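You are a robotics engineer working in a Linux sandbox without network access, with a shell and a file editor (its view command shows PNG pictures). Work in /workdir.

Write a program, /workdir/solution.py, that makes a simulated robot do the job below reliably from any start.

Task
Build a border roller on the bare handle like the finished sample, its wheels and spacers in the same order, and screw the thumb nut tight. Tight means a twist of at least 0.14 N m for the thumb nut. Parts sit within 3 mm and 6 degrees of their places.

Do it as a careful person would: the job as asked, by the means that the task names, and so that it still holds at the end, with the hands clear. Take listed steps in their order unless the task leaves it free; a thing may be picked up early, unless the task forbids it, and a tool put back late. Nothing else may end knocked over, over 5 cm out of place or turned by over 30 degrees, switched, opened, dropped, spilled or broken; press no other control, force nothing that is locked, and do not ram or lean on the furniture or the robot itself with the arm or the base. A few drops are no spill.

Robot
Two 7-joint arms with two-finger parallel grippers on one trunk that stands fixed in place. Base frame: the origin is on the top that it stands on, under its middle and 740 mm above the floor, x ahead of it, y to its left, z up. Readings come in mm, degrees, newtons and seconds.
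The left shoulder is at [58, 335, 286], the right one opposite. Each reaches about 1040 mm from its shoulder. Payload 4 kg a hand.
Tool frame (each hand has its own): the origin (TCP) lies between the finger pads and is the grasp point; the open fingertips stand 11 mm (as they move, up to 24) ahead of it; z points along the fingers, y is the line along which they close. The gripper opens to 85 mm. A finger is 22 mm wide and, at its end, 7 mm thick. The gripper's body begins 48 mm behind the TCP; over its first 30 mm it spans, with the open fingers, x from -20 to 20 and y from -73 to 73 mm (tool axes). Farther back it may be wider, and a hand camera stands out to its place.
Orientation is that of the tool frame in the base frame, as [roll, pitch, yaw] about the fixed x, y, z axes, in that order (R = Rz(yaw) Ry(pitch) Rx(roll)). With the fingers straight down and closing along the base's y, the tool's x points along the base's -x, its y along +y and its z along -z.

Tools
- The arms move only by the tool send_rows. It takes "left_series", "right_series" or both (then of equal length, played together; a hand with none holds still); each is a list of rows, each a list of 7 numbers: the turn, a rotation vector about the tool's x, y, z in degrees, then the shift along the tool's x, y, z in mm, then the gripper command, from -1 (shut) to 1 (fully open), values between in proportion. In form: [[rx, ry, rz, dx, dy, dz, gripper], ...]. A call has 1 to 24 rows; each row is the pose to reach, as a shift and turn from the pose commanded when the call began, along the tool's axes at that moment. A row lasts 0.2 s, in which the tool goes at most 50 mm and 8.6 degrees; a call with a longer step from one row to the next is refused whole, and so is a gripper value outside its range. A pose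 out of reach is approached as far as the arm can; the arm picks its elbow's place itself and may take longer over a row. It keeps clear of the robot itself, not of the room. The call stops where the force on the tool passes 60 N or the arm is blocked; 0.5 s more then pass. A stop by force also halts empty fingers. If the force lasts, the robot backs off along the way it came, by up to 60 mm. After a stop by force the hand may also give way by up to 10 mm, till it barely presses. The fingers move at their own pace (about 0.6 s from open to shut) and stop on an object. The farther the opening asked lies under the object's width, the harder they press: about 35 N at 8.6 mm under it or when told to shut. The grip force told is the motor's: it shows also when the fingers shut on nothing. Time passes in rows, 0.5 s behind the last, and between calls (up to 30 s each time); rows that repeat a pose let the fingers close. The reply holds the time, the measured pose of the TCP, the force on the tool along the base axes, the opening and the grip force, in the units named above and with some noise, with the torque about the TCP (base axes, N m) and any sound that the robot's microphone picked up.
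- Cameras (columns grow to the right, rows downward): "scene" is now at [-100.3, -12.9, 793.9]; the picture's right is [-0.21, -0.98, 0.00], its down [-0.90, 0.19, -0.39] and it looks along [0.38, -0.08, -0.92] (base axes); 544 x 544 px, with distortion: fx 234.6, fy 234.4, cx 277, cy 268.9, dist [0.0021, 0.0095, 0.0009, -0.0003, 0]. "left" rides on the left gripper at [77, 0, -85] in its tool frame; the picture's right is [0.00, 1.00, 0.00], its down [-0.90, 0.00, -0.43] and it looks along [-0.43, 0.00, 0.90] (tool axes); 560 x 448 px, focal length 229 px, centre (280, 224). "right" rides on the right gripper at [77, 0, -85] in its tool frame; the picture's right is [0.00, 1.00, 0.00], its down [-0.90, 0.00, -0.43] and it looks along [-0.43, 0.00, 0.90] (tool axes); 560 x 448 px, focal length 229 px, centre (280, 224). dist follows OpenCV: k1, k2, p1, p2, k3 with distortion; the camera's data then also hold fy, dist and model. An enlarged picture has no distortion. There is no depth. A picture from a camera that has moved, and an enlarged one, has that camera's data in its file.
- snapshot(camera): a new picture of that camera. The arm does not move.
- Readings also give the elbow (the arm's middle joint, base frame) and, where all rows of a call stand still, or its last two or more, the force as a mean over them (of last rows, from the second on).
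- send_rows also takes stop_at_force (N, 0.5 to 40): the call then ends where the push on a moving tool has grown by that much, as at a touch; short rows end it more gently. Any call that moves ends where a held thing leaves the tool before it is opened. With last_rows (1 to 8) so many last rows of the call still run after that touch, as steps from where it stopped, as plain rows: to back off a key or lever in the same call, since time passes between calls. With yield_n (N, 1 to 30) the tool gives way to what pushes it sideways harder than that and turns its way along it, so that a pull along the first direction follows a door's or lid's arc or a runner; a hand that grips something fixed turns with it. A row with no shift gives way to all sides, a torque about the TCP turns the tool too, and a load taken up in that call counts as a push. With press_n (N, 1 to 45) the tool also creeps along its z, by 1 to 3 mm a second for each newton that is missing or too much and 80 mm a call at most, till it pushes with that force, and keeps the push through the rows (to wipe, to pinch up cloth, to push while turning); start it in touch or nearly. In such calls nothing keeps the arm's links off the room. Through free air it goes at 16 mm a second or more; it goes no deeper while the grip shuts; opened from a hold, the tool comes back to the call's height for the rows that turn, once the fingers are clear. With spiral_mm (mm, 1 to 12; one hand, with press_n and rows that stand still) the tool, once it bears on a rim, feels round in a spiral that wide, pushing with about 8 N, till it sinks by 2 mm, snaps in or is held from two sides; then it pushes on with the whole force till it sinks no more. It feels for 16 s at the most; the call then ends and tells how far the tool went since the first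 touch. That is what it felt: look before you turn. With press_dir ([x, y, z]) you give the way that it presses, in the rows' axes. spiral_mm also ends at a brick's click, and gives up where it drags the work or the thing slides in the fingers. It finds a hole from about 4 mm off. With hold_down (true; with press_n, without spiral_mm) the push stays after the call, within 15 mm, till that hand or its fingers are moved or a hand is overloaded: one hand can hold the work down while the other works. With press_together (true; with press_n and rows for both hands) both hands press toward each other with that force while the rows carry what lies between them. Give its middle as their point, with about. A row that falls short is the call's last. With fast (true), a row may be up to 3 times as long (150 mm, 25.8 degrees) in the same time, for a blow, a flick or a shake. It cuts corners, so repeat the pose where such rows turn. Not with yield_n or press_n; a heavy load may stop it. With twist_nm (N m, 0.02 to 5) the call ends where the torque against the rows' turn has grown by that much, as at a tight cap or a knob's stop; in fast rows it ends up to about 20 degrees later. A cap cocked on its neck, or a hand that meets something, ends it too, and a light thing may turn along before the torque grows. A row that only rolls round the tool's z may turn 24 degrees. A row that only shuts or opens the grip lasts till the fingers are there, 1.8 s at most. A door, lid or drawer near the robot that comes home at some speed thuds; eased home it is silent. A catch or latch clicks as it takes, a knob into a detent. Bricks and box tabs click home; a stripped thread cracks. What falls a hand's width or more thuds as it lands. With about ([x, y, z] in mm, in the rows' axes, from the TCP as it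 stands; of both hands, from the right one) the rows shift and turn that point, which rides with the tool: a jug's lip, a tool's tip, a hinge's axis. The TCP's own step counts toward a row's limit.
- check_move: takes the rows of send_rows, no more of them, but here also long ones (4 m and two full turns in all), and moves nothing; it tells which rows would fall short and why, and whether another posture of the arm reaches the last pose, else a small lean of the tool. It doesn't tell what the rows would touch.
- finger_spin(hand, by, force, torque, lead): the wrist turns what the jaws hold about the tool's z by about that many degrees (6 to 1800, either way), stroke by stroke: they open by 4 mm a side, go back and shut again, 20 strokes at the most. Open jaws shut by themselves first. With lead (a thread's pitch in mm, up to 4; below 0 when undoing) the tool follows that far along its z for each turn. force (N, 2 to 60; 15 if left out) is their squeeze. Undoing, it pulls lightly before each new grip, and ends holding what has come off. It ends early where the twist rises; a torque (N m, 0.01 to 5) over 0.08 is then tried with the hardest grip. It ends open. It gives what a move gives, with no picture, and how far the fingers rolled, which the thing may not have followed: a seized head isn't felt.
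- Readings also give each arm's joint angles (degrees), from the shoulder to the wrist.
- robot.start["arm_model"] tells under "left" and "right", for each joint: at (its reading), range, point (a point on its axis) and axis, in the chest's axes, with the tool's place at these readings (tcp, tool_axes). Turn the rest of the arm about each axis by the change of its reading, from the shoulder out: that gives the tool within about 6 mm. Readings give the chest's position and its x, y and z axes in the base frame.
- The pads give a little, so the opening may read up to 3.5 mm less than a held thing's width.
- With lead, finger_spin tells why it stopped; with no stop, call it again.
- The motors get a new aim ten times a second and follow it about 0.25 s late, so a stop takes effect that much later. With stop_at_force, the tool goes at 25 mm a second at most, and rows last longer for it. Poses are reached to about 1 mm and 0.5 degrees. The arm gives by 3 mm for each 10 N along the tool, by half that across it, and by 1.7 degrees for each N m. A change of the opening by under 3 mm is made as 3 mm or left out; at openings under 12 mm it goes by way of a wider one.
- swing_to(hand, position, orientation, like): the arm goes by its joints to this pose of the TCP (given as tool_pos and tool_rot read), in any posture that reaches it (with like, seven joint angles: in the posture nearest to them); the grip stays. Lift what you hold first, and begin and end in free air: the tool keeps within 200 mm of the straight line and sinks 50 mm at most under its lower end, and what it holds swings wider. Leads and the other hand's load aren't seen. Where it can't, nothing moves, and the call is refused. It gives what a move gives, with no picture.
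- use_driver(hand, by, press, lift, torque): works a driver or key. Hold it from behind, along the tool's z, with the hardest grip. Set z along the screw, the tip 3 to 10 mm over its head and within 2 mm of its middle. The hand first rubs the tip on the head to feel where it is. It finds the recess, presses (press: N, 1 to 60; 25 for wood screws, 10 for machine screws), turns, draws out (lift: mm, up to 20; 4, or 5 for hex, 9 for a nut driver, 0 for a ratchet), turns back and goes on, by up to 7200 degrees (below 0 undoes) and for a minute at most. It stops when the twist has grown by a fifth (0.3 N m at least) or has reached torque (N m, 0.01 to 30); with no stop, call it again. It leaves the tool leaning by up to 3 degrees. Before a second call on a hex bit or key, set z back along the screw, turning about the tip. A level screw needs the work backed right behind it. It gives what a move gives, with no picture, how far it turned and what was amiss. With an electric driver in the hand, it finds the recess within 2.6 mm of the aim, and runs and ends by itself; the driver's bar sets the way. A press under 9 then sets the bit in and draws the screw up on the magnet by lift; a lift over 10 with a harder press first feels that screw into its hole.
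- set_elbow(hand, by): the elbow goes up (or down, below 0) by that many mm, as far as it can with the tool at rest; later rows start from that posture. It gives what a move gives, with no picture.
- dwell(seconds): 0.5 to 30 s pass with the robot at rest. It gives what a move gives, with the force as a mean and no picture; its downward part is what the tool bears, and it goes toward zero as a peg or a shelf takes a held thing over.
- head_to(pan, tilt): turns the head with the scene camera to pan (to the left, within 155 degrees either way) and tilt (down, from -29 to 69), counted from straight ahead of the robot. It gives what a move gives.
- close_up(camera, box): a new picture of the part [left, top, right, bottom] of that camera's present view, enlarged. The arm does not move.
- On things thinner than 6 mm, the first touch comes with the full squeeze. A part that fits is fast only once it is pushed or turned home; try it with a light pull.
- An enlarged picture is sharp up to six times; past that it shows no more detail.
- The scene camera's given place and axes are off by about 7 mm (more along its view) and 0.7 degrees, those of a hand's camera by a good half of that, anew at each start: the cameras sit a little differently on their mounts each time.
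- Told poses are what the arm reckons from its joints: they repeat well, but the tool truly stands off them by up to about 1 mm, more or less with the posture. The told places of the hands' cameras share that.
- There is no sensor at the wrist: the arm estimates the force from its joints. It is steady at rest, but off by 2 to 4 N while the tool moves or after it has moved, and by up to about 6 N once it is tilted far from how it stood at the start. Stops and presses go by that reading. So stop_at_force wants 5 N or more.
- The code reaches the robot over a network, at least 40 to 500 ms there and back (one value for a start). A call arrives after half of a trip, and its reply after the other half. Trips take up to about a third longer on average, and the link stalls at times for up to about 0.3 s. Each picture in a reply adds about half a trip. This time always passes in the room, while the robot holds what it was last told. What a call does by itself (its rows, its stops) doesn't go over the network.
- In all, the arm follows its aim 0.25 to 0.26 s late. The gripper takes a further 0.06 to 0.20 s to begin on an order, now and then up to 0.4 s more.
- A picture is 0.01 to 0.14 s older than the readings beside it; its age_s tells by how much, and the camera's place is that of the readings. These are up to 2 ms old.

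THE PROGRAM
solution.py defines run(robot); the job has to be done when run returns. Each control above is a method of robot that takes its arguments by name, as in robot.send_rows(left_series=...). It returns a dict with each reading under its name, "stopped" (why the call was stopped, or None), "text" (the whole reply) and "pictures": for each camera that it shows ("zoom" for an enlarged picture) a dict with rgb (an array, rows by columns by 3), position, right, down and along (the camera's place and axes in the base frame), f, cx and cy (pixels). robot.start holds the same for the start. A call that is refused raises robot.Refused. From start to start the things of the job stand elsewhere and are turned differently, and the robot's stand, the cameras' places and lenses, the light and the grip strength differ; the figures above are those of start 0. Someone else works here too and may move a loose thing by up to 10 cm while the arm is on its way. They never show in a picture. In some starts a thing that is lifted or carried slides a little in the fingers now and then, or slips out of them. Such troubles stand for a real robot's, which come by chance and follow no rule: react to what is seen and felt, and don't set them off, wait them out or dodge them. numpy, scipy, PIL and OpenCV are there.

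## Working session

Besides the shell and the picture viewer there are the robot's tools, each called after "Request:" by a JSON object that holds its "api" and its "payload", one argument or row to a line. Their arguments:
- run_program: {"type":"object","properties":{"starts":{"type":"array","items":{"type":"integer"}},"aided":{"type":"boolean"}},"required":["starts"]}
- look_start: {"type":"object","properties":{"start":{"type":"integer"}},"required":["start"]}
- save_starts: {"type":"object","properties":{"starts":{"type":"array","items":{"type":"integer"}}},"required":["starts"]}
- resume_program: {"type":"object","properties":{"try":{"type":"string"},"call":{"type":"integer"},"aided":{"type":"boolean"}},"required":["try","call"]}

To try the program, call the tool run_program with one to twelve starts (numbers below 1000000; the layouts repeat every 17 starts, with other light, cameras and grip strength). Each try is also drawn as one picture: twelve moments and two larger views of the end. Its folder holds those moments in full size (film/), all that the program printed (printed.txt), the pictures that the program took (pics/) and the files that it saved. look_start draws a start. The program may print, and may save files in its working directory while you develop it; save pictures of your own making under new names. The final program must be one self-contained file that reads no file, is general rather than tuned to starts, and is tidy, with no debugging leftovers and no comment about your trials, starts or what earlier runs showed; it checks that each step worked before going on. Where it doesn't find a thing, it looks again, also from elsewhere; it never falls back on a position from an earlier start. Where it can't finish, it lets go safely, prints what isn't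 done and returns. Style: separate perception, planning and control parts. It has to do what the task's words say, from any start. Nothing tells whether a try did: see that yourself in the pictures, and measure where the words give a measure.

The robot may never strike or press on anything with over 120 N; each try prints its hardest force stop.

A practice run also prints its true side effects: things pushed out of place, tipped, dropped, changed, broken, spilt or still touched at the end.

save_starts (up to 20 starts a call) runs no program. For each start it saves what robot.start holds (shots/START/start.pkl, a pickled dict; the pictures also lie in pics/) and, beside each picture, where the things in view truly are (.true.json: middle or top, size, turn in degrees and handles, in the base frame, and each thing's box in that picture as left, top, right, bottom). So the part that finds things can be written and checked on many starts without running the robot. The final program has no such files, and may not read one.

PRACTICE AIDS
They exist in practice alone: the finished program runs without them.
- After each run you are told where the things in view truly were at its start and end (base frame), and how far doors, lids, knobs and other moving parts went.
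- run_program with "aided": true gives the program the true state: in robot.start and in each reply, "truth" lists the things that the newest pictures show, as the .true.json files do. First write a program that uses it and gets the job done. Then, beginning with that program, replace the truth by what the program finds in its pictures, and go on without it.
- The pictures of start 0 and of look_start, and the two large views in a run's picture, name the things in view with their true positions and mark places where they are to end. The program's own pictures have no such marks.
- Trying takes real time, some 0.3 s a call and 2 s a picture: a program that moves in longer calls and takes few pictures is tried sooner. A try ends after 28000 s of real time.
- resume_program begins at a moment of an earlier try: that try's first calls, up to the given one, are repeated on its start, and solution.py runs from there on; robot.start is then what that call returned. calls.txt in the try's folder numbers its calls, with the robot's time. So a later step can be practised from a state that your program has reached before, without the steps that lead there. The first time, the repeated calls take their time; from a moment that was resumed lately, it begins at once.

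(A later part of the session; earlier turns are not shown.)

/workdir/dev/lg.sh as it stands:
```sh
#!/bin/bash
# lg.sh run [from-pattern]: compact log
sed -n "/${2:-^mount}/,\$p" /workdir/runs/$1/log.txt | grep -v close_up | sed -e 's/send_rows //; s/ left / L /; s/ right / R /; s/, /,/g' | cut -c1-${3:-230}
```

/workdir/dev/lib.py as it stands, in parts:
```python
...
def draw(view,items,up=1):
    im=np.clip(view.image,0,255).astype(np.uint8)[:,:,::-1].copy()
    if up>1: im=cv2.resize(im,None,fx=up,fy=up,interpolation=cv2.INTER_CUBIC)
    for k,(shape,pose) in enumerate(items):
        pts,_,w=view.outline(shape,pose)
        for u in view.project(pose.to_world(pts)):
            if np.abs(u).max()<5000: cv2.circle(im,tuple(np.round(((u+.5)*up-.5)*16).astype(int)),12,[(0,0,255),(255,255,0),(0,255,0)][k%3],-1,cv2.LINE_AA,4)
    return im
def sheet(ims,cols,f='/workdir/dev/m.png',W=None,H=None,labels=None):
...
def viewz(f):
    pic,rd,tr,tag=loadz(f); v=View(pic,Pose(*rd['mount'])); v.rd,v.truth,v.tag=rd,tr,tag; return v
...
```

```bash
cd /workdir && dev/lg.sh 020_start0 "^stock" 200 | grep -v '^#' | head -120
```

```text
stock 
   sample 0.84 [407.7 185.3  56.4] t0 y46 None 
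   handle 0.77 [384.2 -20.9  54. ] t0 y132 None 
   spacer 0.79 [524.5 176.4  12.5] t0 y43 [66. 66. 66.] 
   thumb nut 0.94 [427.4  97.4  15. ] t0 y13 [148.5 114.   37. ] 
   wheel 0.86 [545.9  85.7  13.4] t18 y54 [252. 157. 179.] 
   wheel 0.80 [191.2 -40.2  15. ] t0 y41 [196.5 160.5  58. ] 
   spacer 0.76 [ 96.3 -10.6   4.5] t0 y48 [44.  43.5 43.5] 
   core 0.87 [138.5  40.7  32.3] t0 y11 [187.5 184.  173. ] 
   wheel 0.78 [ 168.2 -162.1   15. ] t0 y11 [ 83.  150.5  99. ] 
   end collar 0.95 [ 140.9 -227.5   12.5] t0 y2 [186.  187.5 186. ]
option 0.6 [342.27  26.15  33.84] lean 0 yaw 132 open 48
again handle (0.65,array([383.46,-20.54,  8.  ]),0.0,131.6)
option 0.0 [341.65  26.58  33.85] lean 0 yaw 132 open 48
option 1.7 [307.73 -25.3   33.47] lean 0 yaw 240 open 46
again handle (0.66,array([338.29, 28.58,  7.99]),0.0,-119.4)
spindle [0.67,0.4] [338.45  28.57  92.95] 0.07 -0.1
seat core None
option 0.9 [138.46  40.68  63.19] lean 0 yaw 191 open 34
again core (0.84,array([137.95, 40.42,  0.01]),0.0,11.6)
option 0.5 [137.93  40.41  63.19] lean 0 yaw 192 open 34
again core (0.85,array([137.88, 40.29,  0.01]),0.0,11.5)
option 0.1 [337.98  28.63  80.04] lean 0 yaw 200 open 32
spindle [0.56] [338.36  28.86  92.89] 0.09 -0.2
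held 0.83 [ 0.36  1.4  63.61] [  0.03  -0.02 -57.3 ] was [ 0.45  0.2  63.49] [ -0.03   0.01 -57.3 ]
short -0.1
spindle [0.44,0.65] [338.16  29.35  92.9 ] 0.37 19.6
seat core (0.87,array([ 0.11,-0.12, 0.16]),0.0)
spindle [0.67,0.67] [338.31  29.37  92.91] 0.38 19.5
seat wheel None
option 0.2 [549.71  81.93  30.16] lean 18 yaw 205 open 71
again wheel (0.81,array([543.05, 87.54,  7.96]),17.8,-4.4)
option 0.0 [548.2   82.45  30.46] lean 18 yaw 205 open 71
again wheel (0.84,array([543.26, 87.51,  8.37]),17.8,-4.3)
option 0.3 [338.5   29.46  52.8 ] lean 0 yaw 230 open 69
spindle [0.72] [338.19  29.17  92.92] 0.41 19.7
held 0.83 [ 0.01  0.33 23.51] [ -0.22  -0.86 -57.29] was [-0.17 -0.13 23.29] [ -0.06   0.11 -57.3 ]
short -0.23
spindle [0.77,0.77] [338.18  29.32  92.93] 0.13 19.7
seat wheel (0.84,array([0.28,0.41,0.27]),0.6)
spindle [0.74,0.74] [338.12  29.33  92.93] 0.17 19.6
seat spacer None
option 0.1 [524.46 176.36  31.97] lean 0 yaw 223 open 52
again spacer (0.84,array([523.78,176.43,  8.01]),0.0,41.0)
option 0.0 [523.78 176.44  31.98] lean 0 yaw 221 open 52
again spacer (0.81,array([523.86,176.57,  8.66]),0.0,41.2)
option 0.2 [338.55  28.97  59.17] lean 0 yaw 199 open 50
spindle [0.8] [338.42  29.44  92.94] 0.26 19.6
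held 0.79 [ 0.23  0.2  24.18] [ -0.01  -0.08 -57.3 ] was [-0.25 -0.48 23.54] [ -0.07   0.   -57.3 ]
short 0.08
spindle [0.53,0.53] [338.33  29.28  92.94] 0.53 19.1
seat spacer (0.73,array([ 0.2 ,-0.48, 0.35]),0.1)
spindle [0.51,0.51] [338.35  29.18  92.94] 0.53 18.8
seat wheel None
option 0.1 [ 168.2  -162.11   31.63] lean 0 yaw 191 open 71
again wheel (0.86,array([ 167.86,-162.14,   7.99]),0.0,11.3)
option 0.1 [ 167.86 -162.15   31.63] lean 0 yaw 191 open 71
again wheel None
TROUBLE the wheel is not where it was
stock 
   sample 0.84 [407.7 185.3  56.4] t0 y46 None 
   handle 0.80 [339.  29.  54.] t0 y-119 None 
   thumb nut 0.94 [427.6  97.5  15. ] t0 y12 [163.5 126.   40.5] 
   wheel 0.82 [191.2 -40.3  15. ] t0 y41 [204.  166.5  59.5] 
   spacer 0.80 [ 96.5 -10.8   4.5] t0 y48 [47. 47. 47.] 
   wheel 0.83 [ 259.3 -140.    15. ] t0 y10 [ 96.  170.  115.5] 
   end collar 0.94 [ 140.9 -227.4   12.5] t0 y0 [183.5 183.5 182. ]
spindle [0.57,0.57] [338.28  29.11  93.02] 0.45 19.5
seat wheel None
option 0.0 [ 259.33 -140.04   31.63] lean 0 yaw 40 open 71
again wheel (0.87,array([ 258.96,-139.77,   8.01]),0.0,9.5)
option 0.0 [ 258.96 -139.77   31.64] lean 0 yaw 39 open 71
again wheel (0.89,array([ 259.02,-139.75,   8.05]),0.0,9.4)
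option 0.1 [337.99  29.52  67.37] lean 0 yaw 49 open 69
spindle [0.6] [338.16  29.18  93.03] 0.48 19.6
held 0.81 [ 0.91  0.09 23.5 ] [  0.12  -0.15 -57.3 ] was [ 0.11 -0.4  23.56] [  0.03  -0.2  -57.3 ]
short 0.17
spindle [0.61,0.61] [338.16  29.06  93.04] 0.37 19.6
seat wheel (0.84,array([ 0.07, 0.09,-0.07]),0.4)
spindle [0.6,0.6] [338.16  29.16  93.05] 0.36 19.5
seat spacer None
option 6.8 [102.25 -10.53  25.54] lean 28 yaw 3 open 52
again spacer (0.87,array([ 96.74,-11.19,  0.01]),0.0,48.2)
option 6.4 [102.45 -10.87  25.55] lean 28 yaw 3 open 52
again spacer (0.87,array([ 96.67,-10.98,  0.02]),0.0,48.2)
option 0.3 [343.53  32.53  83.93] lean 28 yaw 34 open 50
spindle [0.58] [338.82  29.35  93.05] 0.52 19.4
held 0.9 [-6.55  0.11 25.16] [ 27.76   0.28 -50.13] was [-6.61  0.34 25.91] [ 26.9   -0.18 -50.59]
short 0.07
spindle [0.57,0.57] [338.63  29.24  93.07] 0.52 19.4
seat spacer (0.82,array([ 0.13,-0.41,-0.69]),0.5)
spindle [0.56,0.26] [338.34  29.07  93.08] 0.61 19.5
seat wheel None
option 0.0 [191.19 -40.34  31.63] lean 0 yaw 41 open 71
again wheel (0.85,array([191.22,-40.47,  8.02]),0.0,40.6)
option 0.0 [191.22 -40.47  31.65] lean 0 yaw 41 open 71
again wheel (0.86,array([190.88,-40.13,  8.04]),0.0,40.8)
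option 0.2 [338.12  28.98  90.44] lean 0 yaw 20 open 69
spindle [0.57] [338.22  29.02  93.09] 0.58 19.5
held 0.81 [ 0.82 -0.56 29.6 ] [ -0.22  -0.01 -57.3 ] was [-0.17  0.05 23.36] [ -0.17  -0.1  -57.3 ]
short -0.09
spindle [0.54,0.68] [338.31  29.06  92.96] 0.6 19.3
seat wheel (0.84,array([ 0.11,-0.1 ,-0.5 ]),0.0)
spindle [0.67,0.44] [338.28  29.02  92.83] 0.54 19.2
seat end collar None
option 3.4 [ 140.86 -227.35   32.25] lean 0 yaw 285 open 54
again end collar (0.95,array([ 140.09,-227.47,   8.82]),0.2,-0.0)
option 2.5 [ 140.51 -229.22   33.27] lean 10 yaw 285 open 54
again end collar (0.94,array([ 140.1 ,-227.43,   8.68]),0.1,0.0)
option 0.3 [338.68  27.18 106.35] lean 10 yaw 264 open 52
spindle [0.65] [338.4   29.06  92.56] 0.36 19.3
held 0.8 [ 5.47 -0.94 23.34] [-10.15  -0.32 -56.39] was [ 6.05 -0.52 23.62] [-10.09  -0.16 -56.4 ]
short 0.41
spindle [0.45,0.64] [338.32  28.85  92.49] 0.22 19.4
seat end collar (0.92,array([0.16,0.43,1.08]),0.1)
spindle [0.64,0.5] [338.37  28.83  92.44] 0.26 19.5
seat thumb nut None
option 0.2 [427.58  97.54  34.93] lean 0 yaw 267 open 47
again thumb nut (0.96,array([427.05, 97.42,  8.01]),0.0,12.5)
option 0.2 [427.05  97.42  34.93] lean 0 yaw 268 open 47
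```

```bash
cd /workdir && dev/lg.sh 020_start1 "^stock" 200 | grep -v '^#' | head -120
```

```text
stock 
   sample 0.83 [440.5 222.9  56.5] t0 y45 None 
   handle 0.67 [388.1 152.7  54. ] t0 y-136 None 
   wheel 0.80 [619.9 227.1  15. ] t0 y40 [210.5 132.  155. ] 
   thumb nut 0.85 [477.2  49.6  15. ] t0 y12 [201. 157.  53.] 
   spacer 0.82 [552.  103.9  12.5] t0 y76 [83.  82.5 83.5] 
   wheel 0.82 [396.6 -64.5  13.7] t15 y34 [246. 207.  82.] 
   spacer 0.80 [139.4  32.6   4.5] t0 y74 [49.5 49.  49.5] 
   end collar 0.92 [  79.8 -100.    12.5] t0 y39 [159. 157. 153.] 
   wheel 0.79 [ 218.5 -195.4   15. ] t0 y39 [ 88.  157.5 111. ] 
   core 0.85 [173.9  91.5  14.7] t98 y-110 [182.  177.  164.5]
spindle [0.69,0.33] [387.87 152.91  92.96] 0.11 -0.1
seat core None
option 56.8 [163.19 103.19  30.94] lean 10 yaw 133 open 34
again core (0.82,array([195.1 , 68.18, 18.47]),97.8,-135.3)
option 56.2 [162.72 103.35  30.38] lean 10 yaw 133 open 34
again core (0.86,array([195.07, 68.1 , 18.49]),97.9,-135.4)
held 0.85 [49.68  0.64  4.59] [-54.47   0.39  17.77] was [48.78 -0.37  4.69] [-54.56   0.21  17.51]
option 23.1 [246.17 -43.67  39.18] lean 10 yaw 210 open 32
option 35.1 [235.37 -51.    32.9 ] lean 50 yaw 30 open 34
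again core None
TROUBLE the core is not where it was
stock 
   sample 0.83 [440.5 222.9  56.5] t0 y45 None 
   handle 0.68 [388.  152.6  54. ] t0 y-136 None 
   wheel 0.82 [619.7 227.   15. ] t0 y39 [210.  131.5 155. ] 
   thumb nut 0.85 [477.1  50.1  15. ] t0 y12 [201. 157.  52.] 
   spacer 0.81 [551.8 104.4  12.5] t0 y75 [83. 83. 83.] 
   wheel 0.82 [396.4 -64.4  13.6] t15 y33 [248.  209.   82.5] 
   spacer 0.75 [139.2  32.6   4.5] t0 y74 [52. 51. 52.] 
   end collar 0.91 [ 79.9 -99.7  12.5] t0 y0 [164.  161.5 158. ] 
   wheel 0.79 [ 218.6 -195.2   15. ] t0 y38 [ 90.  161.  114.5] 
   core 0.82 [253.7 -27.7  22.3] t97 y-46 [99.5 97.5 91.5]
spindle [0.74,0.37] [387.44 153.1   92.97] 0.13 -0.2
seat core None
option 36.9 [233.35 -42.99  36.19] lean 40 yaw 37 open 34
again core (0.88,array([279.05, -8.24, 26.29]),98.4,-44.6)
option 37.2 [233.29 -42.73  35.15] lean 40 yaw 37 open 34
again core (0.87,array([278.8 , -8.2 , 26.45]),98.3,-44.7)
held 0.85 [-37.75   0.32  43.98] [ 48.75  -0.13 -30.11] was [-38.53   0.26  44.01] [ 48.92  -0.12 -29.83]
option 2.1 [273.12 -24.52  63.21] lean 58 yaw 44 open 32
option 0.5 [260.34 -36.59  71.17] lean 0 yaw 30 open 34
again core (0.91,array([259.52,-36.24,  8.01]),0.0,29.5)
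option 0.0 [259.53 -36.22  71.2 ] lean 0 yaw 30 open 34
again core (0.92,array([258.95,-36.54,  9.1 ]),0.1,29.6)
option 0.1 [387.18 153.09  78.58] lean 0 yaw 20 open 32
spindle [0.72] [387.19 153.1   92.92] 0.07 -0.3
held 0.85 [ 0.59  0.49 61.91] [  0.12  -0.32 -57.3 ] was [-0.33  0.42 62.  ] [  0.07  -0.46 -57.3 ]
short 0.46
spindle [0.53,0.75] [388.34 153.23  92.93] 0.21 19.9
seat core (0.82,array([-0.26,-0.18, 1.06]),0.2)
spindle [0.73,0.73] [388.3  153.19  92.94] 0.16 19.7
seat wheel None
option 0.0 [619.67 227.05  31.63] lean 0 yaw 24 open 71
again wheel (0.86,array([619.53,227.66,  8.02]),0.0,40.3)
option 0.0 [619.53 227.66  31.65] lean 0 yaw 25 open 71
again wheel (0.87,array([619.58,227.96,  8.04]),0.0,40.3)
option 0.2 [388.18 153.07  53.1 ] lean 0 yaw 5 open 69
spindle [0.75] [388.11 153.16  92.94] 0.3 19.8
held 0.78 [ 0.62 -0.3  23.91] [  0.02  -0.16 -57.3 ] was [-0.1   0.15 24.56] [ -0.07  -0.1  -57.3 ]
short 0.15
spindle [0.61,0.61] [388.37 153.21  92.94] 0.47 19.8
seat wheel (0.83,array([-0.  , 0.07, 0.45]),0.3)
spindle [0.62,0.62] [388.28 153.21  92.93] 0.48 19.9
seat spacer None
option 0.0 [551.84 104.36  32.47] lean 0 yaw 0 open 52
again spacer (0.83,array([551.8 ,104.89,  8.02]),0.0,75.3)
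option 0.0 [551.79 104.89  32.49] lean 0 yaw 0 open 52
again spacer (0.88,array([551.24,104.89,  9.03]),0.2,75.3)
option 0.0 [388.12 153.36  59.  ] lean 0 yaw 5 open 50
spindle [0.57] [388.35 153.46  92.93] 0.45 19.5
held 0.8 [-0.2  -0.25 23.88] [ -0.38  -0.05 -57.3 ] was [-0.08 -0.17 23.37] [ -0.18   0.   -57.3 ]
short 0.1
spindle [0.62,0.62] [388.53 153.03  92.92] 0.49 19.8
seat spacer (0.82,array([-0.5 , 0.01, 0.69]),0.2)
spindle [0.6,0.6] [388.87 153.28  92.92] 0.41 19.9
seat wheel None
option 0.1 [ 218.59 -195.17   31.63] lean 0 yaw 8 open 71
again wheel (0.85,array([ 218.5 ,-194.88,   8.02]),0.0,39.1)
option 0.1 [ 218.49 -194.88   31.65] lean 0 yaw 9 open 71
again wheel (0.85,array([ 217.97,-194.87,   8.76]),0.0,38.9)
option 0.2 [389.41 153.49  66.56] lean 0 yaw -10 open 69
spindle [0.58] [388.51 153.56  92.92] 0.53 19.6
held 0.77 [ 0.63 -0.62 23.12] [  0.12  -0.06 -57.3 ] was [ 0.48 -0.29 22.84] [  0.03  -0.03 -57.3 ]
short -0.44
spindle [0.57,0.57] [388.54 153.1   92.91] 0.57 19.5
seat wheel (0.8,array([0.15,0.33,0.43]),0.2)
spindle [0.57,0.57] [388.49 153.26  92.9 ] 0.58 19.3
seat spacer None
option 2.0 [137.67  33.6   25.16] lean 10 yaw -31 open 52
again spacer (0.89,array([138.95, 32.16,  0.02]),0.0,74.2)
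option 1.8 [137.37  33.1   25.17] lean 10 yaw -31 open 52
again spacer (0.87,array([138.91, 32.31,  0.86]),0.1,74.2)
option 0.4 [386.47 153.76  83.54] lean 10 yaw -26 open 50
spindle [0.5] [388.75 153.45  92.91] 0.47 19.7
held 0.85 [-5.99 -0.88 23.45] [ 10.15  -0.25 -56.39] was [-6.39  0.44 23.99] [ 10.15  -0.05 -56.39]
short -0.25
spindle [0.55,0.55] [388.63 153.08  92.91] 0.54 19.0
seat spacer (0.79,array([-0.23, 0.47, 0.77]),0.3)
spindle [0.55,0.24] [388.58 153.04  92.91] 0.54 18.9
seat wheel None
option 0.2 [399.44 -67.45  29.64] lean 15 yaw -11 open 71
again wheel (0.87,array([395.57,-63.2 ,  7.3 ]),14.9,33.6)
option 0.0 [399.87 -67.5   30.13] lean 15 yaw -11 open 71
again wheel (0.88,array([395.5 ,-62.86,  7.43]),14.9,33.6)
option 0.4 [388.81 153.28  90.43] lean 0 yaw 34 open 69
spindle [0.64] [388.75 153.55  92.95] 0.09 19.5
held 0.78 [-0.19  0.51 23.46] [  0.55   0.66 -57.29] was [ 0.41 -0.17 23.51] [ -0.19   0.25 -57.3 ]
short -0.31
spindle [0.64,0.72] [388.72 153.38  92.8 ] 0.31 19.5
seat wheel (0.83,array([-0.01, 0.07,-0.31]),0.3)
spindle [0.73,0.48] [388.67 153.57  92.7 ] 0.17 19.6
seat end collar None
option 0.8 [ 79.89 -99.71  31.75] lean 0 yaw 60 open 54
again end collar (0.96,array([  79.58,-100.11,   8.88]),0.1,0.0)
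option 0.6 [  79.55 -100.11   32.13] lean 0 yaw 60 open 54
again end collar (0.93,array([  79.57,-100.31,   9.03]),0.1,-0.0)
option 0.0 [389.34 152.87 105.16] lean 0 yaw 60 open 52
spindle [0.73] [388.79 153.51  92.55] 0.21 19.5
held 0.84 [-0.1   0.6  22.85] [  0.02   0.09 -57.3 ] was [-0.24  0.89 22.77] [ -0.06   0.1  -57.3 ]
```

```bash
cd /workdir && tail -32 runs/020_start0/log.txt | grep -v close_up | cut -c1-260 | head -40; echo; grep -n "nut above" runs/020_start1/log.txt
```

```text
# 351 593.8 send_rows left  [432.6, 167.6, 299.7] [-179.8, 0.1, -134.3] F [0.6, 0.6, 1.1] T [0.03, 0.26, -0.09] w 85.0 0.1 q [-20, 26, -65, 90, 24, 79, 87] 
# 353 596.0 send_rows left  [323.4, 57.3, 299.2] [-179.9, 0.1, -134.2] F [-0.2, 0.9, 1.0] T [-0.14, 0.19, -0.19] w 85.0 0.1 q [-1, 22, -65, 95, 20, 77, 67] 
# 355 598.2 send_rows left  [216.4, -53.6, 299.8] [179.9, 0.2, -134.6] F [1.1, 0.7, 1.2] T [0.09, 0.29, 0.04] w 85.0 0.0 q [28, 26, -60, 88, 23, 79, 44] 
# 357 600.4 send_rows left  [107.3, -163.9, 299.8] [180.0, 0.0, -134.5] F [-0.9, 1.0, 1.0] T [-0.1, -0.06, 0.07] w 85.0 0.1 q [55, 36, -55, 72, 29, 86, 28] 
stock 
   sample 0.84 [407.7 185.3  56.4] t0 y46 None 
   handle 0.74 [339.  29.  54.] t0 y-119 None 
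   thumb nut 0.95 [434.4  82.7  15. ] t0 y0 [154. 118.  38.]
# 359 616.7 send_rows left  [339.2, 29.7, 144.8] [180.0, -0.1, -134.5] F [-0.6, 1.3, 1.8] T [-0.06, 0.04, 0.01] w 85.0 0.0 q [11, 37, -55, 106, 36, 56, 53] 
spindle [0.5, 0.37] [338.57  29.12  92.95] 0.79 28.3
seat thumb nut None
option 0.0 [434.39  82.72  34.93] lean 0 yaw 45 open 47
# 362 620.8 send_rows left  [434.5, 82.9, 126.9] [180.0, -0.1, -134.5] F [-1.6, 0.1, 1.8] T [0.1, 0.0, -0.01] w 85.0 0.1 q [1, 42, -53, 100, 39, 58, 66] 
again thumb nut (0.95, array([433.98,  82.88,   9.11]), 0.3, 0.0)
option 0.0 [433.86  82.92  36.04] lean 0 yaw 45 open 47
# 364 623.1 send_rows left  [433.4, 83.0, 75.6] [180.0, -0.1, -135.0] F [-0.4, 1.8, 1.6] T [-0.23, 0.05, 0.09] w 47.2 0.0 q [3, 47, -48, 103, 44, 51, 63] 
again thumb nut (0.95, array([433.59,  82.94,   8.94]), 0.2, 30.0)
# 366 624.4 send_rows left  [433.2, 83.0, 57.4] [-179.9, 0.0, -135.0] F [-0.6, 2.2, 1.0] T [-0.08, 0.04, -0.02] w 47.2 0.0 q [4, 48, -47, 104, 46, 49, 61] 
# 367 626.1 send_rows left {'stop_at_force': 7.0} [433.4, 83.0, 36.2] [-179.9, -0.1, -135.0] F [1.9, 0.4, 3.2] T [0.02, 0.47, -0.01] w 47.2 0.1 q [5, 50, -45, 105, 48, 46, 60] 
# 368 627.8 send_rows left  [433.5, 83.2, 36.4] [-179.6, 0.3, -135.0] F [1.1, 1.6, 2.7] T [-0.19, 0.38, -0.01] w 28.9 35.1 q [5, 50, -45, 105, 49, 46, 59] 
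# 369 628.9 send_rows left  [432.7, 83.2, 68.1] [-179.5, 0.3, -135.0] F [0.9, 1.1, -0.4] T [0.03, 0.38, -0.05] w 28.9 34.7 q [4, 47, -48, 104, 46, 50, 62] 
option 0.0 [338.59  29.36 118.41] lean 0 yaw 43 open 45
# 370 630.9 send_rows left  [373.8, 62.0, 137.9] [-180.0, 0.3, -136.7] F [-0.1, 1.8, 0.9] T [-0.03, 0.14, 0.08] w 28.9 34.8 q [5, 38, -55, 106, 38, 56, 60] 
TROUBLE the right hand has no room to work

378:nut above home [-0.16 -0.43  6.79]
```

```bash
cd /workdir && dev/lg.sh 020_start1 "^again thumb nut" 220 | head -60
```

```text
again thumb nut (0.94,array([477.52, 50.26,  9.01]),0.3,12.0)
option 0.0 [477.4   50.24  35.93] lean 0 yaw 57 open 47
# 227 388.6 L  [477.7,50.2,76.1] [-179.8,-0.1,-123.0] F [-1.4,0.3,1.1] T [-0.2,-0.2,0.0] w 46.8 0.1 q [15,45,-31,92,28,50,66] 
again thumb nut (0.95,array([477.22, 50.29,  8.71]),0.3,42.0)
# 229 390.1 L  [477.3,50.2,57.8] [-179.8,0.0,-123.0] F [0.3,-0.3,0.3] T [-0.05,0.13,0.09] w 46.8 0.1 q [16,47,-30,93,30,48,65] 
# 230 391.9 L {'stop_at_force': 7.0} [476.5,50.1,35.7] [-179.8,-0.1,-123.0] F [0.2,0.2,-0.1] T [-0.16,0.08,0.07] w 46.8 0.2 q [16,49,-29,94,31,45,64] 
# 231 393.6 L  [476.7,50.4,36.2] [-180.0,0.3,-123.0] F [0.2,0.1,0.4] T [-0.18,0.02,-0.07] w 28.8 30.7 q [17,49,-29,94,31,46,64] 
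# 232 394.8 L  [477.2,50.6,68.3] [-180.0,0.3,-123.0] F [-0.2,-0.1,-1.0] T [-0.07,-0.11,-0.16] w 28.8 31.2 q [16,46,-30,92,29,50,65] 
option 0.1 [388.27 154.82 118.04] lean 0 yaw 64 open 45
# 233 397.6 L  [408.8,197.8,137.5] [179.7,0.2,-116.0] F [-0.3,0.7,-0.5] T [-0.21,-0.1,-0.14] w 28.8 30.6 q [-5,27,-35,114,21,46,74] 
option 6.7 [293.27  63.9   35.2 ] lean 30 yaw 44 open 48
# 234 402.9 R  [280.4,50.9,69.6] [-179.9,29.9,-136.4] F [-1.4,1.5,0.0] T [-0.29,-0.04,0.04] w 48.0 0.1 q [43,37,-34,134,115,35,46] 
# 235 403.9 R  [286.6,56.5,53.9] [-179.9,29.9,-136.4] F [-2.1,0.7,1.4] T [-0.06,-0.18,0.13] w 48.5 0.0 q [43,41,-34,133,119,37,44] 
# 236 405.7 R {'stop_at_force': 7.0} [294.7,64.6,35.4] [-179.9,29.9,-136.4] F [-1.9,0.4,0.8] T [-0.19,-0.14,0.01] w 48.0 0.0 q [42,45,-34,131,122,39,42] 
# 237 407.5 R  [294.5,64.2,35.7] [179.8,30.2,-136.7] F [-0.8,1.6,0.2] T [-0.14,-0.03,-0.33] w 30.0 30.5 q [42,45,-34,132,123,39,41] 
spindle [0.49] [388.63 154.15  92.58] 0.23 29.2
held 0.81 [-0.42  1.1  27.32] [ -0.38  -0.48 -57.3 ] was [-0.04 -0.5  27.49] [ -0.1    0.19 -57.3 ]
# 240 410.2 L  [388.1,153.2,130.6] [-179.4,0.3,-116.0] F [0.5,-0.3,0.2] T [0.02,0.12,-0.01] w 28.8 30.5 q [3,27,-35,115,22,44,65] 
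# 241 412.8 L {'stop_at_force': 5} [389.0,152.8,124.7] [-179.4,0.3,-115.9] F [-0.4,0.1,1.1] T [-0.14,0.03,0.09] w 28.8 30.9 q [3,28,-34,115,23,43,65] stopped in row 10 (left hand): the force on the tool changed by as muc
nut above home [-0.16 -0.43  6.79]
# 242 471.5 finger_spin L {'by': 720.0,'lead': 1.0,'torque': 0.18} [388.7,154.9,123.6] [-178.5,0.7,-116.7] F [-0.3,-0.2,-1.3] T [-0.07,-0.09,-0.07] w 44.5 0.0 q [2,28,-36,116,26,42,63] fingers rolled: 720.0 | strokes: 6
# 243 472.5 L  [388.9,154.3,138.5] [-178.4,0.7,-116.7] F [1.2,-0.7,0.0] T [0.08,0.2,-0.13] w 44.5 0.1 q [0,26,-38,115,24,45,64] 
# 244 474.1 L  [388.2,154.3,144.7] [-179.8,0.0,-116.7] F [0.8,0.0,0.4] T [-0.07,0.14,-0.18] w 85.2 0.0 q [-1,26,-39,114,22,48,66] 
spindle [0.29,0.33] [388.42 154.85  92.6 ] 0.34 9.0
TROUBLE the handle is not where it was
# 246 477.1 R  [294.5,64.2,35.6] [179.8,30.2,-136.6] F [-0.1,2.0,1.5] T [-0.51,0.2,-0.05] w 52.5 0.0 q [42,45,-34,132,123,39,41] 
# 247 478.3 R  [277.6,48.4,74.5] [179.8,30.3,-136.6] F [-0.2,0.7,-2.1] T [0.14,-0.03,-0.01] w 52.5 0.0 q [43,37,-35,134,116,35,45] 
# 248 483.3 R  [380.3,-471.1,299.3] [-179.9,-0.3,119.7] F [-2.3,1.0,1.5] T [-0.17,-0.15,0.0] w 52.5 0.0 q [-18,7,6,101,-1,73,145] 
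# 249 486.1 L  [571.2,317.4,299.0] [179.6,-0.2,-134.9] F [0.1,-0.3,0.7] T [-0.03,0.11,0.02] w 85.2 0.0 q [-21,35,-43,68,23,85,116] 
# 251 488.5 L  [462.1,207.6,300.0] [-180.0,0.0,-134.8] F [0.5,0.1,1.0] T [-0.04,0.14,-0.13] w 85.2 0.1 q [-16,22,-47,88,16,77,102] 
# 253 491.0 L  [352.3,97.1,299.7] [179.9,-0.1,-134.8] F [1.0,-1.2,1.1] T [0.14,0.36,0.0] w 85.2 0.0 q [-1,16,-51,96,13,75,83] 
# 255 493.3 L  [243.2,-12.2,300.3] [179.9,0.0,-134.8] F [-0.3,0.0,0.5] T [-0.09,0.06,-0.06] w 85.2 0.1 q [22,19,-53,93,15,76,57] 
# 257 495.8 L  [133.8,-121.1,300.1] [179.9,0.0,-134.8] F [0.9,0.1,0.7] T [-0.02,0.11,0.01] w 85.2 0.0 q [50,29,-50,80,22,81,35] 
stock 
   sample 0.83 [440.5 222.9  56.5] t0 y45 None 
   handle 0.76 [389.7 155.   55.2] t3 y-138 None
option 0.0 [343.97 112.92  33.51] lean 3 yaw 42 open 48
# 259 514.9 L  [342.9,112.3,128.0] [-178.7,2.1,-137.6] F [0.4,-0.1,-0.7] T [-0.16,0.03,0.03] w 85.2 0.0 q [5,28,-45,119,32,44,67] 
again handle (0.57,array([388.33,154.55,  8.  ]),0.0,-137.1)
option 0.0 [342.17 111.67  33.84] lean 0 yaw 43 open 48
# 261 520.3 L  [343.3,111.6,73.8] [-180.0,-0.1,-137.1] F [-0.1,-0.1,1.1] T [-0.02,-0.06,-0.08] w 48.5 0.0 q [9,35,-40,120,37,37,63] 
# 262 521.3 L  [341.9,111.6,55.9] [-179.9,-0.2,-137.2] F [0.0,0.3,0.2] T [-0.04,-0.01,0.05] w 48.5 0.1 q [11,37,-37,122,40,34,60] 
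# 263 523.1 L {'stop_at_force': 7.0} [342.5,111.6,33.4] [-179.9,-0.1,-137.1] F [-0.2,-0.6,1.2] T [0.01,0.0,0.09] w 48.5 0.0 q [14,40,-33,122,44,30,57] 
# 264 524.9 L  [342.6,111.1,33.9] [179.9,0.2,-137.2] F [-0.4,-1.6,1.8] T [0.09,-0.06,-0.04] w 30.0 31.6 q [14,40,-33,122,44,31,57] 
# 265 526.1 L  [342.9,110.8,66.0] [179.9,0.0,-137.2] F [0.9,0.8,-4.3] T [-0.22,0.14,-0.12] w 30.0 31.0 q [10,36,-38,121,38,36,62] 
option 0.5 [361.01  70.77  33.92] lean 0 yaw 40 open 46
# 266 528.2 L  [361.4,70.2,59.1] [-179.9,0.5,-140.0] F [0.7,-0.4,-3.4] T [-0.01,0.3,0.02] w 30.0 30.8 q [15,40,-38,114,40,39,62] 
# 267 529.2 L  [360.4,70.8,44.2] [180.0,0.3,-140.0] F [-0.3,-1.1,-2.4] T [0.14,0.12,-0.02] w 30.0 31.3 q [16,42,-36,115,41,37,60] 
# 268 531.7 L {'stop_at_force': 7.0} [361.0,70.8,33.7] [179.9,0.3,-139.9] F [-1.0,-0.4,-1.6] T [-0.16,-0.05,0.03] w 30.0 30.7 q [17,43,-35,115,42,36,59] stopped in row 6 (left hand): the force on the tool changed by as m
# 269 533.2 L  [361.2,70.7,33.8] [179.9,0.3,-139.9] F [-0.7,-0.3,1.0] T [-0.09,-0.07,-0.03] w 46.5 0.0 q [17,43,-35,115,42,36,59] 
# 270 534.2 L  [361.7,70.8,59.1] [-180.0,0.3,-139.9] F [-0.1,-0.1,1.2] T [0.02,-0.02,-0.21] w 46.5 0.0 q [15,40,-38,114,39,39,62] 
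# 271 535.8 L  [361.5,71.2,138.3] [179.9,0.3,-140.2] F [0.6,0.9,0.8] T [-0.24,0.08,-0.15] w 85.2 0.0 q [9,33,-46,109,30,51,70] 
again handle (0.54,array([408.96,111.92,  7.99]),0.0,-139.9)
# 273 540.8 L  [409.4,111.7,144.2] [179.9,-0.1,-140.3] F [0.3,-0.5,-0.5] T [-0.13,-0.04,-0.09] w 85.2 0.0 q [0,34,-47,106,30,54,80] 
spindle [0.35,0.38] [408.52 111.88  93.05] 0.54 28.3
TROUBLE the handle is not where it was
# 275 545.3 L  [625.4,369.5,299.4] [179.9,0.1,-135.1] F [0.7,0.7,0.4] T [-0.18,0.24,-0.05] w 85.2 0.1 q [-22,43,-45,54,29,92,122] 
# 277 547.7 L  [515.0,259.7,300.5] [179.9,0.0,-135.2] F [0.5,0.5,0.0] T [-0.14,0.14,-0.05] w 85.2 0.1 q [-22,30,-51,80,23,82,107] 
# 279 550.1 L  [405.6,149.9,300.3] [179.9,-0.1,-135.1] F [0.9,-0.6,0.2] T [0.05,0.05,-0.02] w 85.2 0.1 q [-13,20,-55,93,16,76,91] 
# 281 552.5 L  [295.6,41.0,300.3] [179.9,0.0,-135.1] F [-0.2,0.7,0.2] T [-0.15,-0.03,-0.13] w 85.2 0.1 q [7,18,-57,96,15,75,68] 
```

```bash
cd /workdir && cat dev/show.py; python3 dev/show.py 'spindle' 4 400 '020_start1' >/dev/null; ls runs/020_start1/z*.pkl | tail -50 | head -30; python3 - <<'E'
exec(open('/workdir/dev/lib.py').read())
fs=sorted(glob.glob('/workdir/runs/020_start1/z*.pkl'))
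vs=[(f,viewz(f)) for f in fs]
sel=[(f,v) for f,v in vs if v.tag=='spindle' and int(f[-8:-4])>225][:6]
fs=sorted(glob.glob('/workdir/runs/020_start4/z*.pkl'))
vs=[(f,viewz(f)) for f in fs]
sel+=[(f,v) for f,v in vs if v.tag in('spindle','seat')][-6:]
sheet([draw(v,[]) for f,v in sel],4,W=400,H=320,labels=[f[-18:]+v.tag for f,v in sel])
E
```

```text
exec(open('/workdir/dev/lib.py').read())
# show.py tag-regex cols W run...
import re
tag,cols,W=sys.argv[1],int(sys.argv[2]),int(sys.argv[3]); ims=[];lb=[]
for r in sys.argv[4:]:
    for f in sorted(glob.glob(f'runs/{r}/z*.pkl')):
        pic,rd,tr,t=loadz(f)
        if re.search(tag,f[-8:-4]+' '+t): ims.append(pic['rgb'][:,:,::-1]); lb.append(f[5:-4].replace('start','')+' '+t)
sheet(ims,cols,W=W,H=W*4//5,labels=lb)
runs/020_start1/z0193.pkl
runs/020_start1/z0199.pkl
runs/020_start1/z0200.pkl
runs/020_start1/z0202.pkl
runs/020_start1/z0203.pkl
runs/020_start1/z0205.pkl
runs/020_start1/z0207.pkl
runs/020_start1/z0213.pkl
runs/020_start1/z0214.pkl
runs/020_start1/z0220.pkl
runs/020_start1/z0221.pkl
runs/020_start1/z0223.pkl
runs/020_start1/z0224.pkl
runs/020_start1/z0226.pkl
runs/020_start1/z0228.pkl
runs/020_start1/z0238.pkl
runs/020_start1/z0239.pkl
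runs/020_start1/z0245.pkl
runs/020_start1/z0250.pkl
runs/020_start1/z0252.pkl
runs/020_start1/z0254.pkl
runs/020_start1/z0256.pkl
runs/020_start1/z0258.pkl
runs/020_start1/z0260.pkl
runs/020_start1/z0272.pkl
runs/020_start1/z0274.pkl
runs/020_start1/z0276.pkl
runs/020_start1/z0278.pkl
runs/020_start1/z0280.pkl
runs/020_start1/z0282.pkl
```

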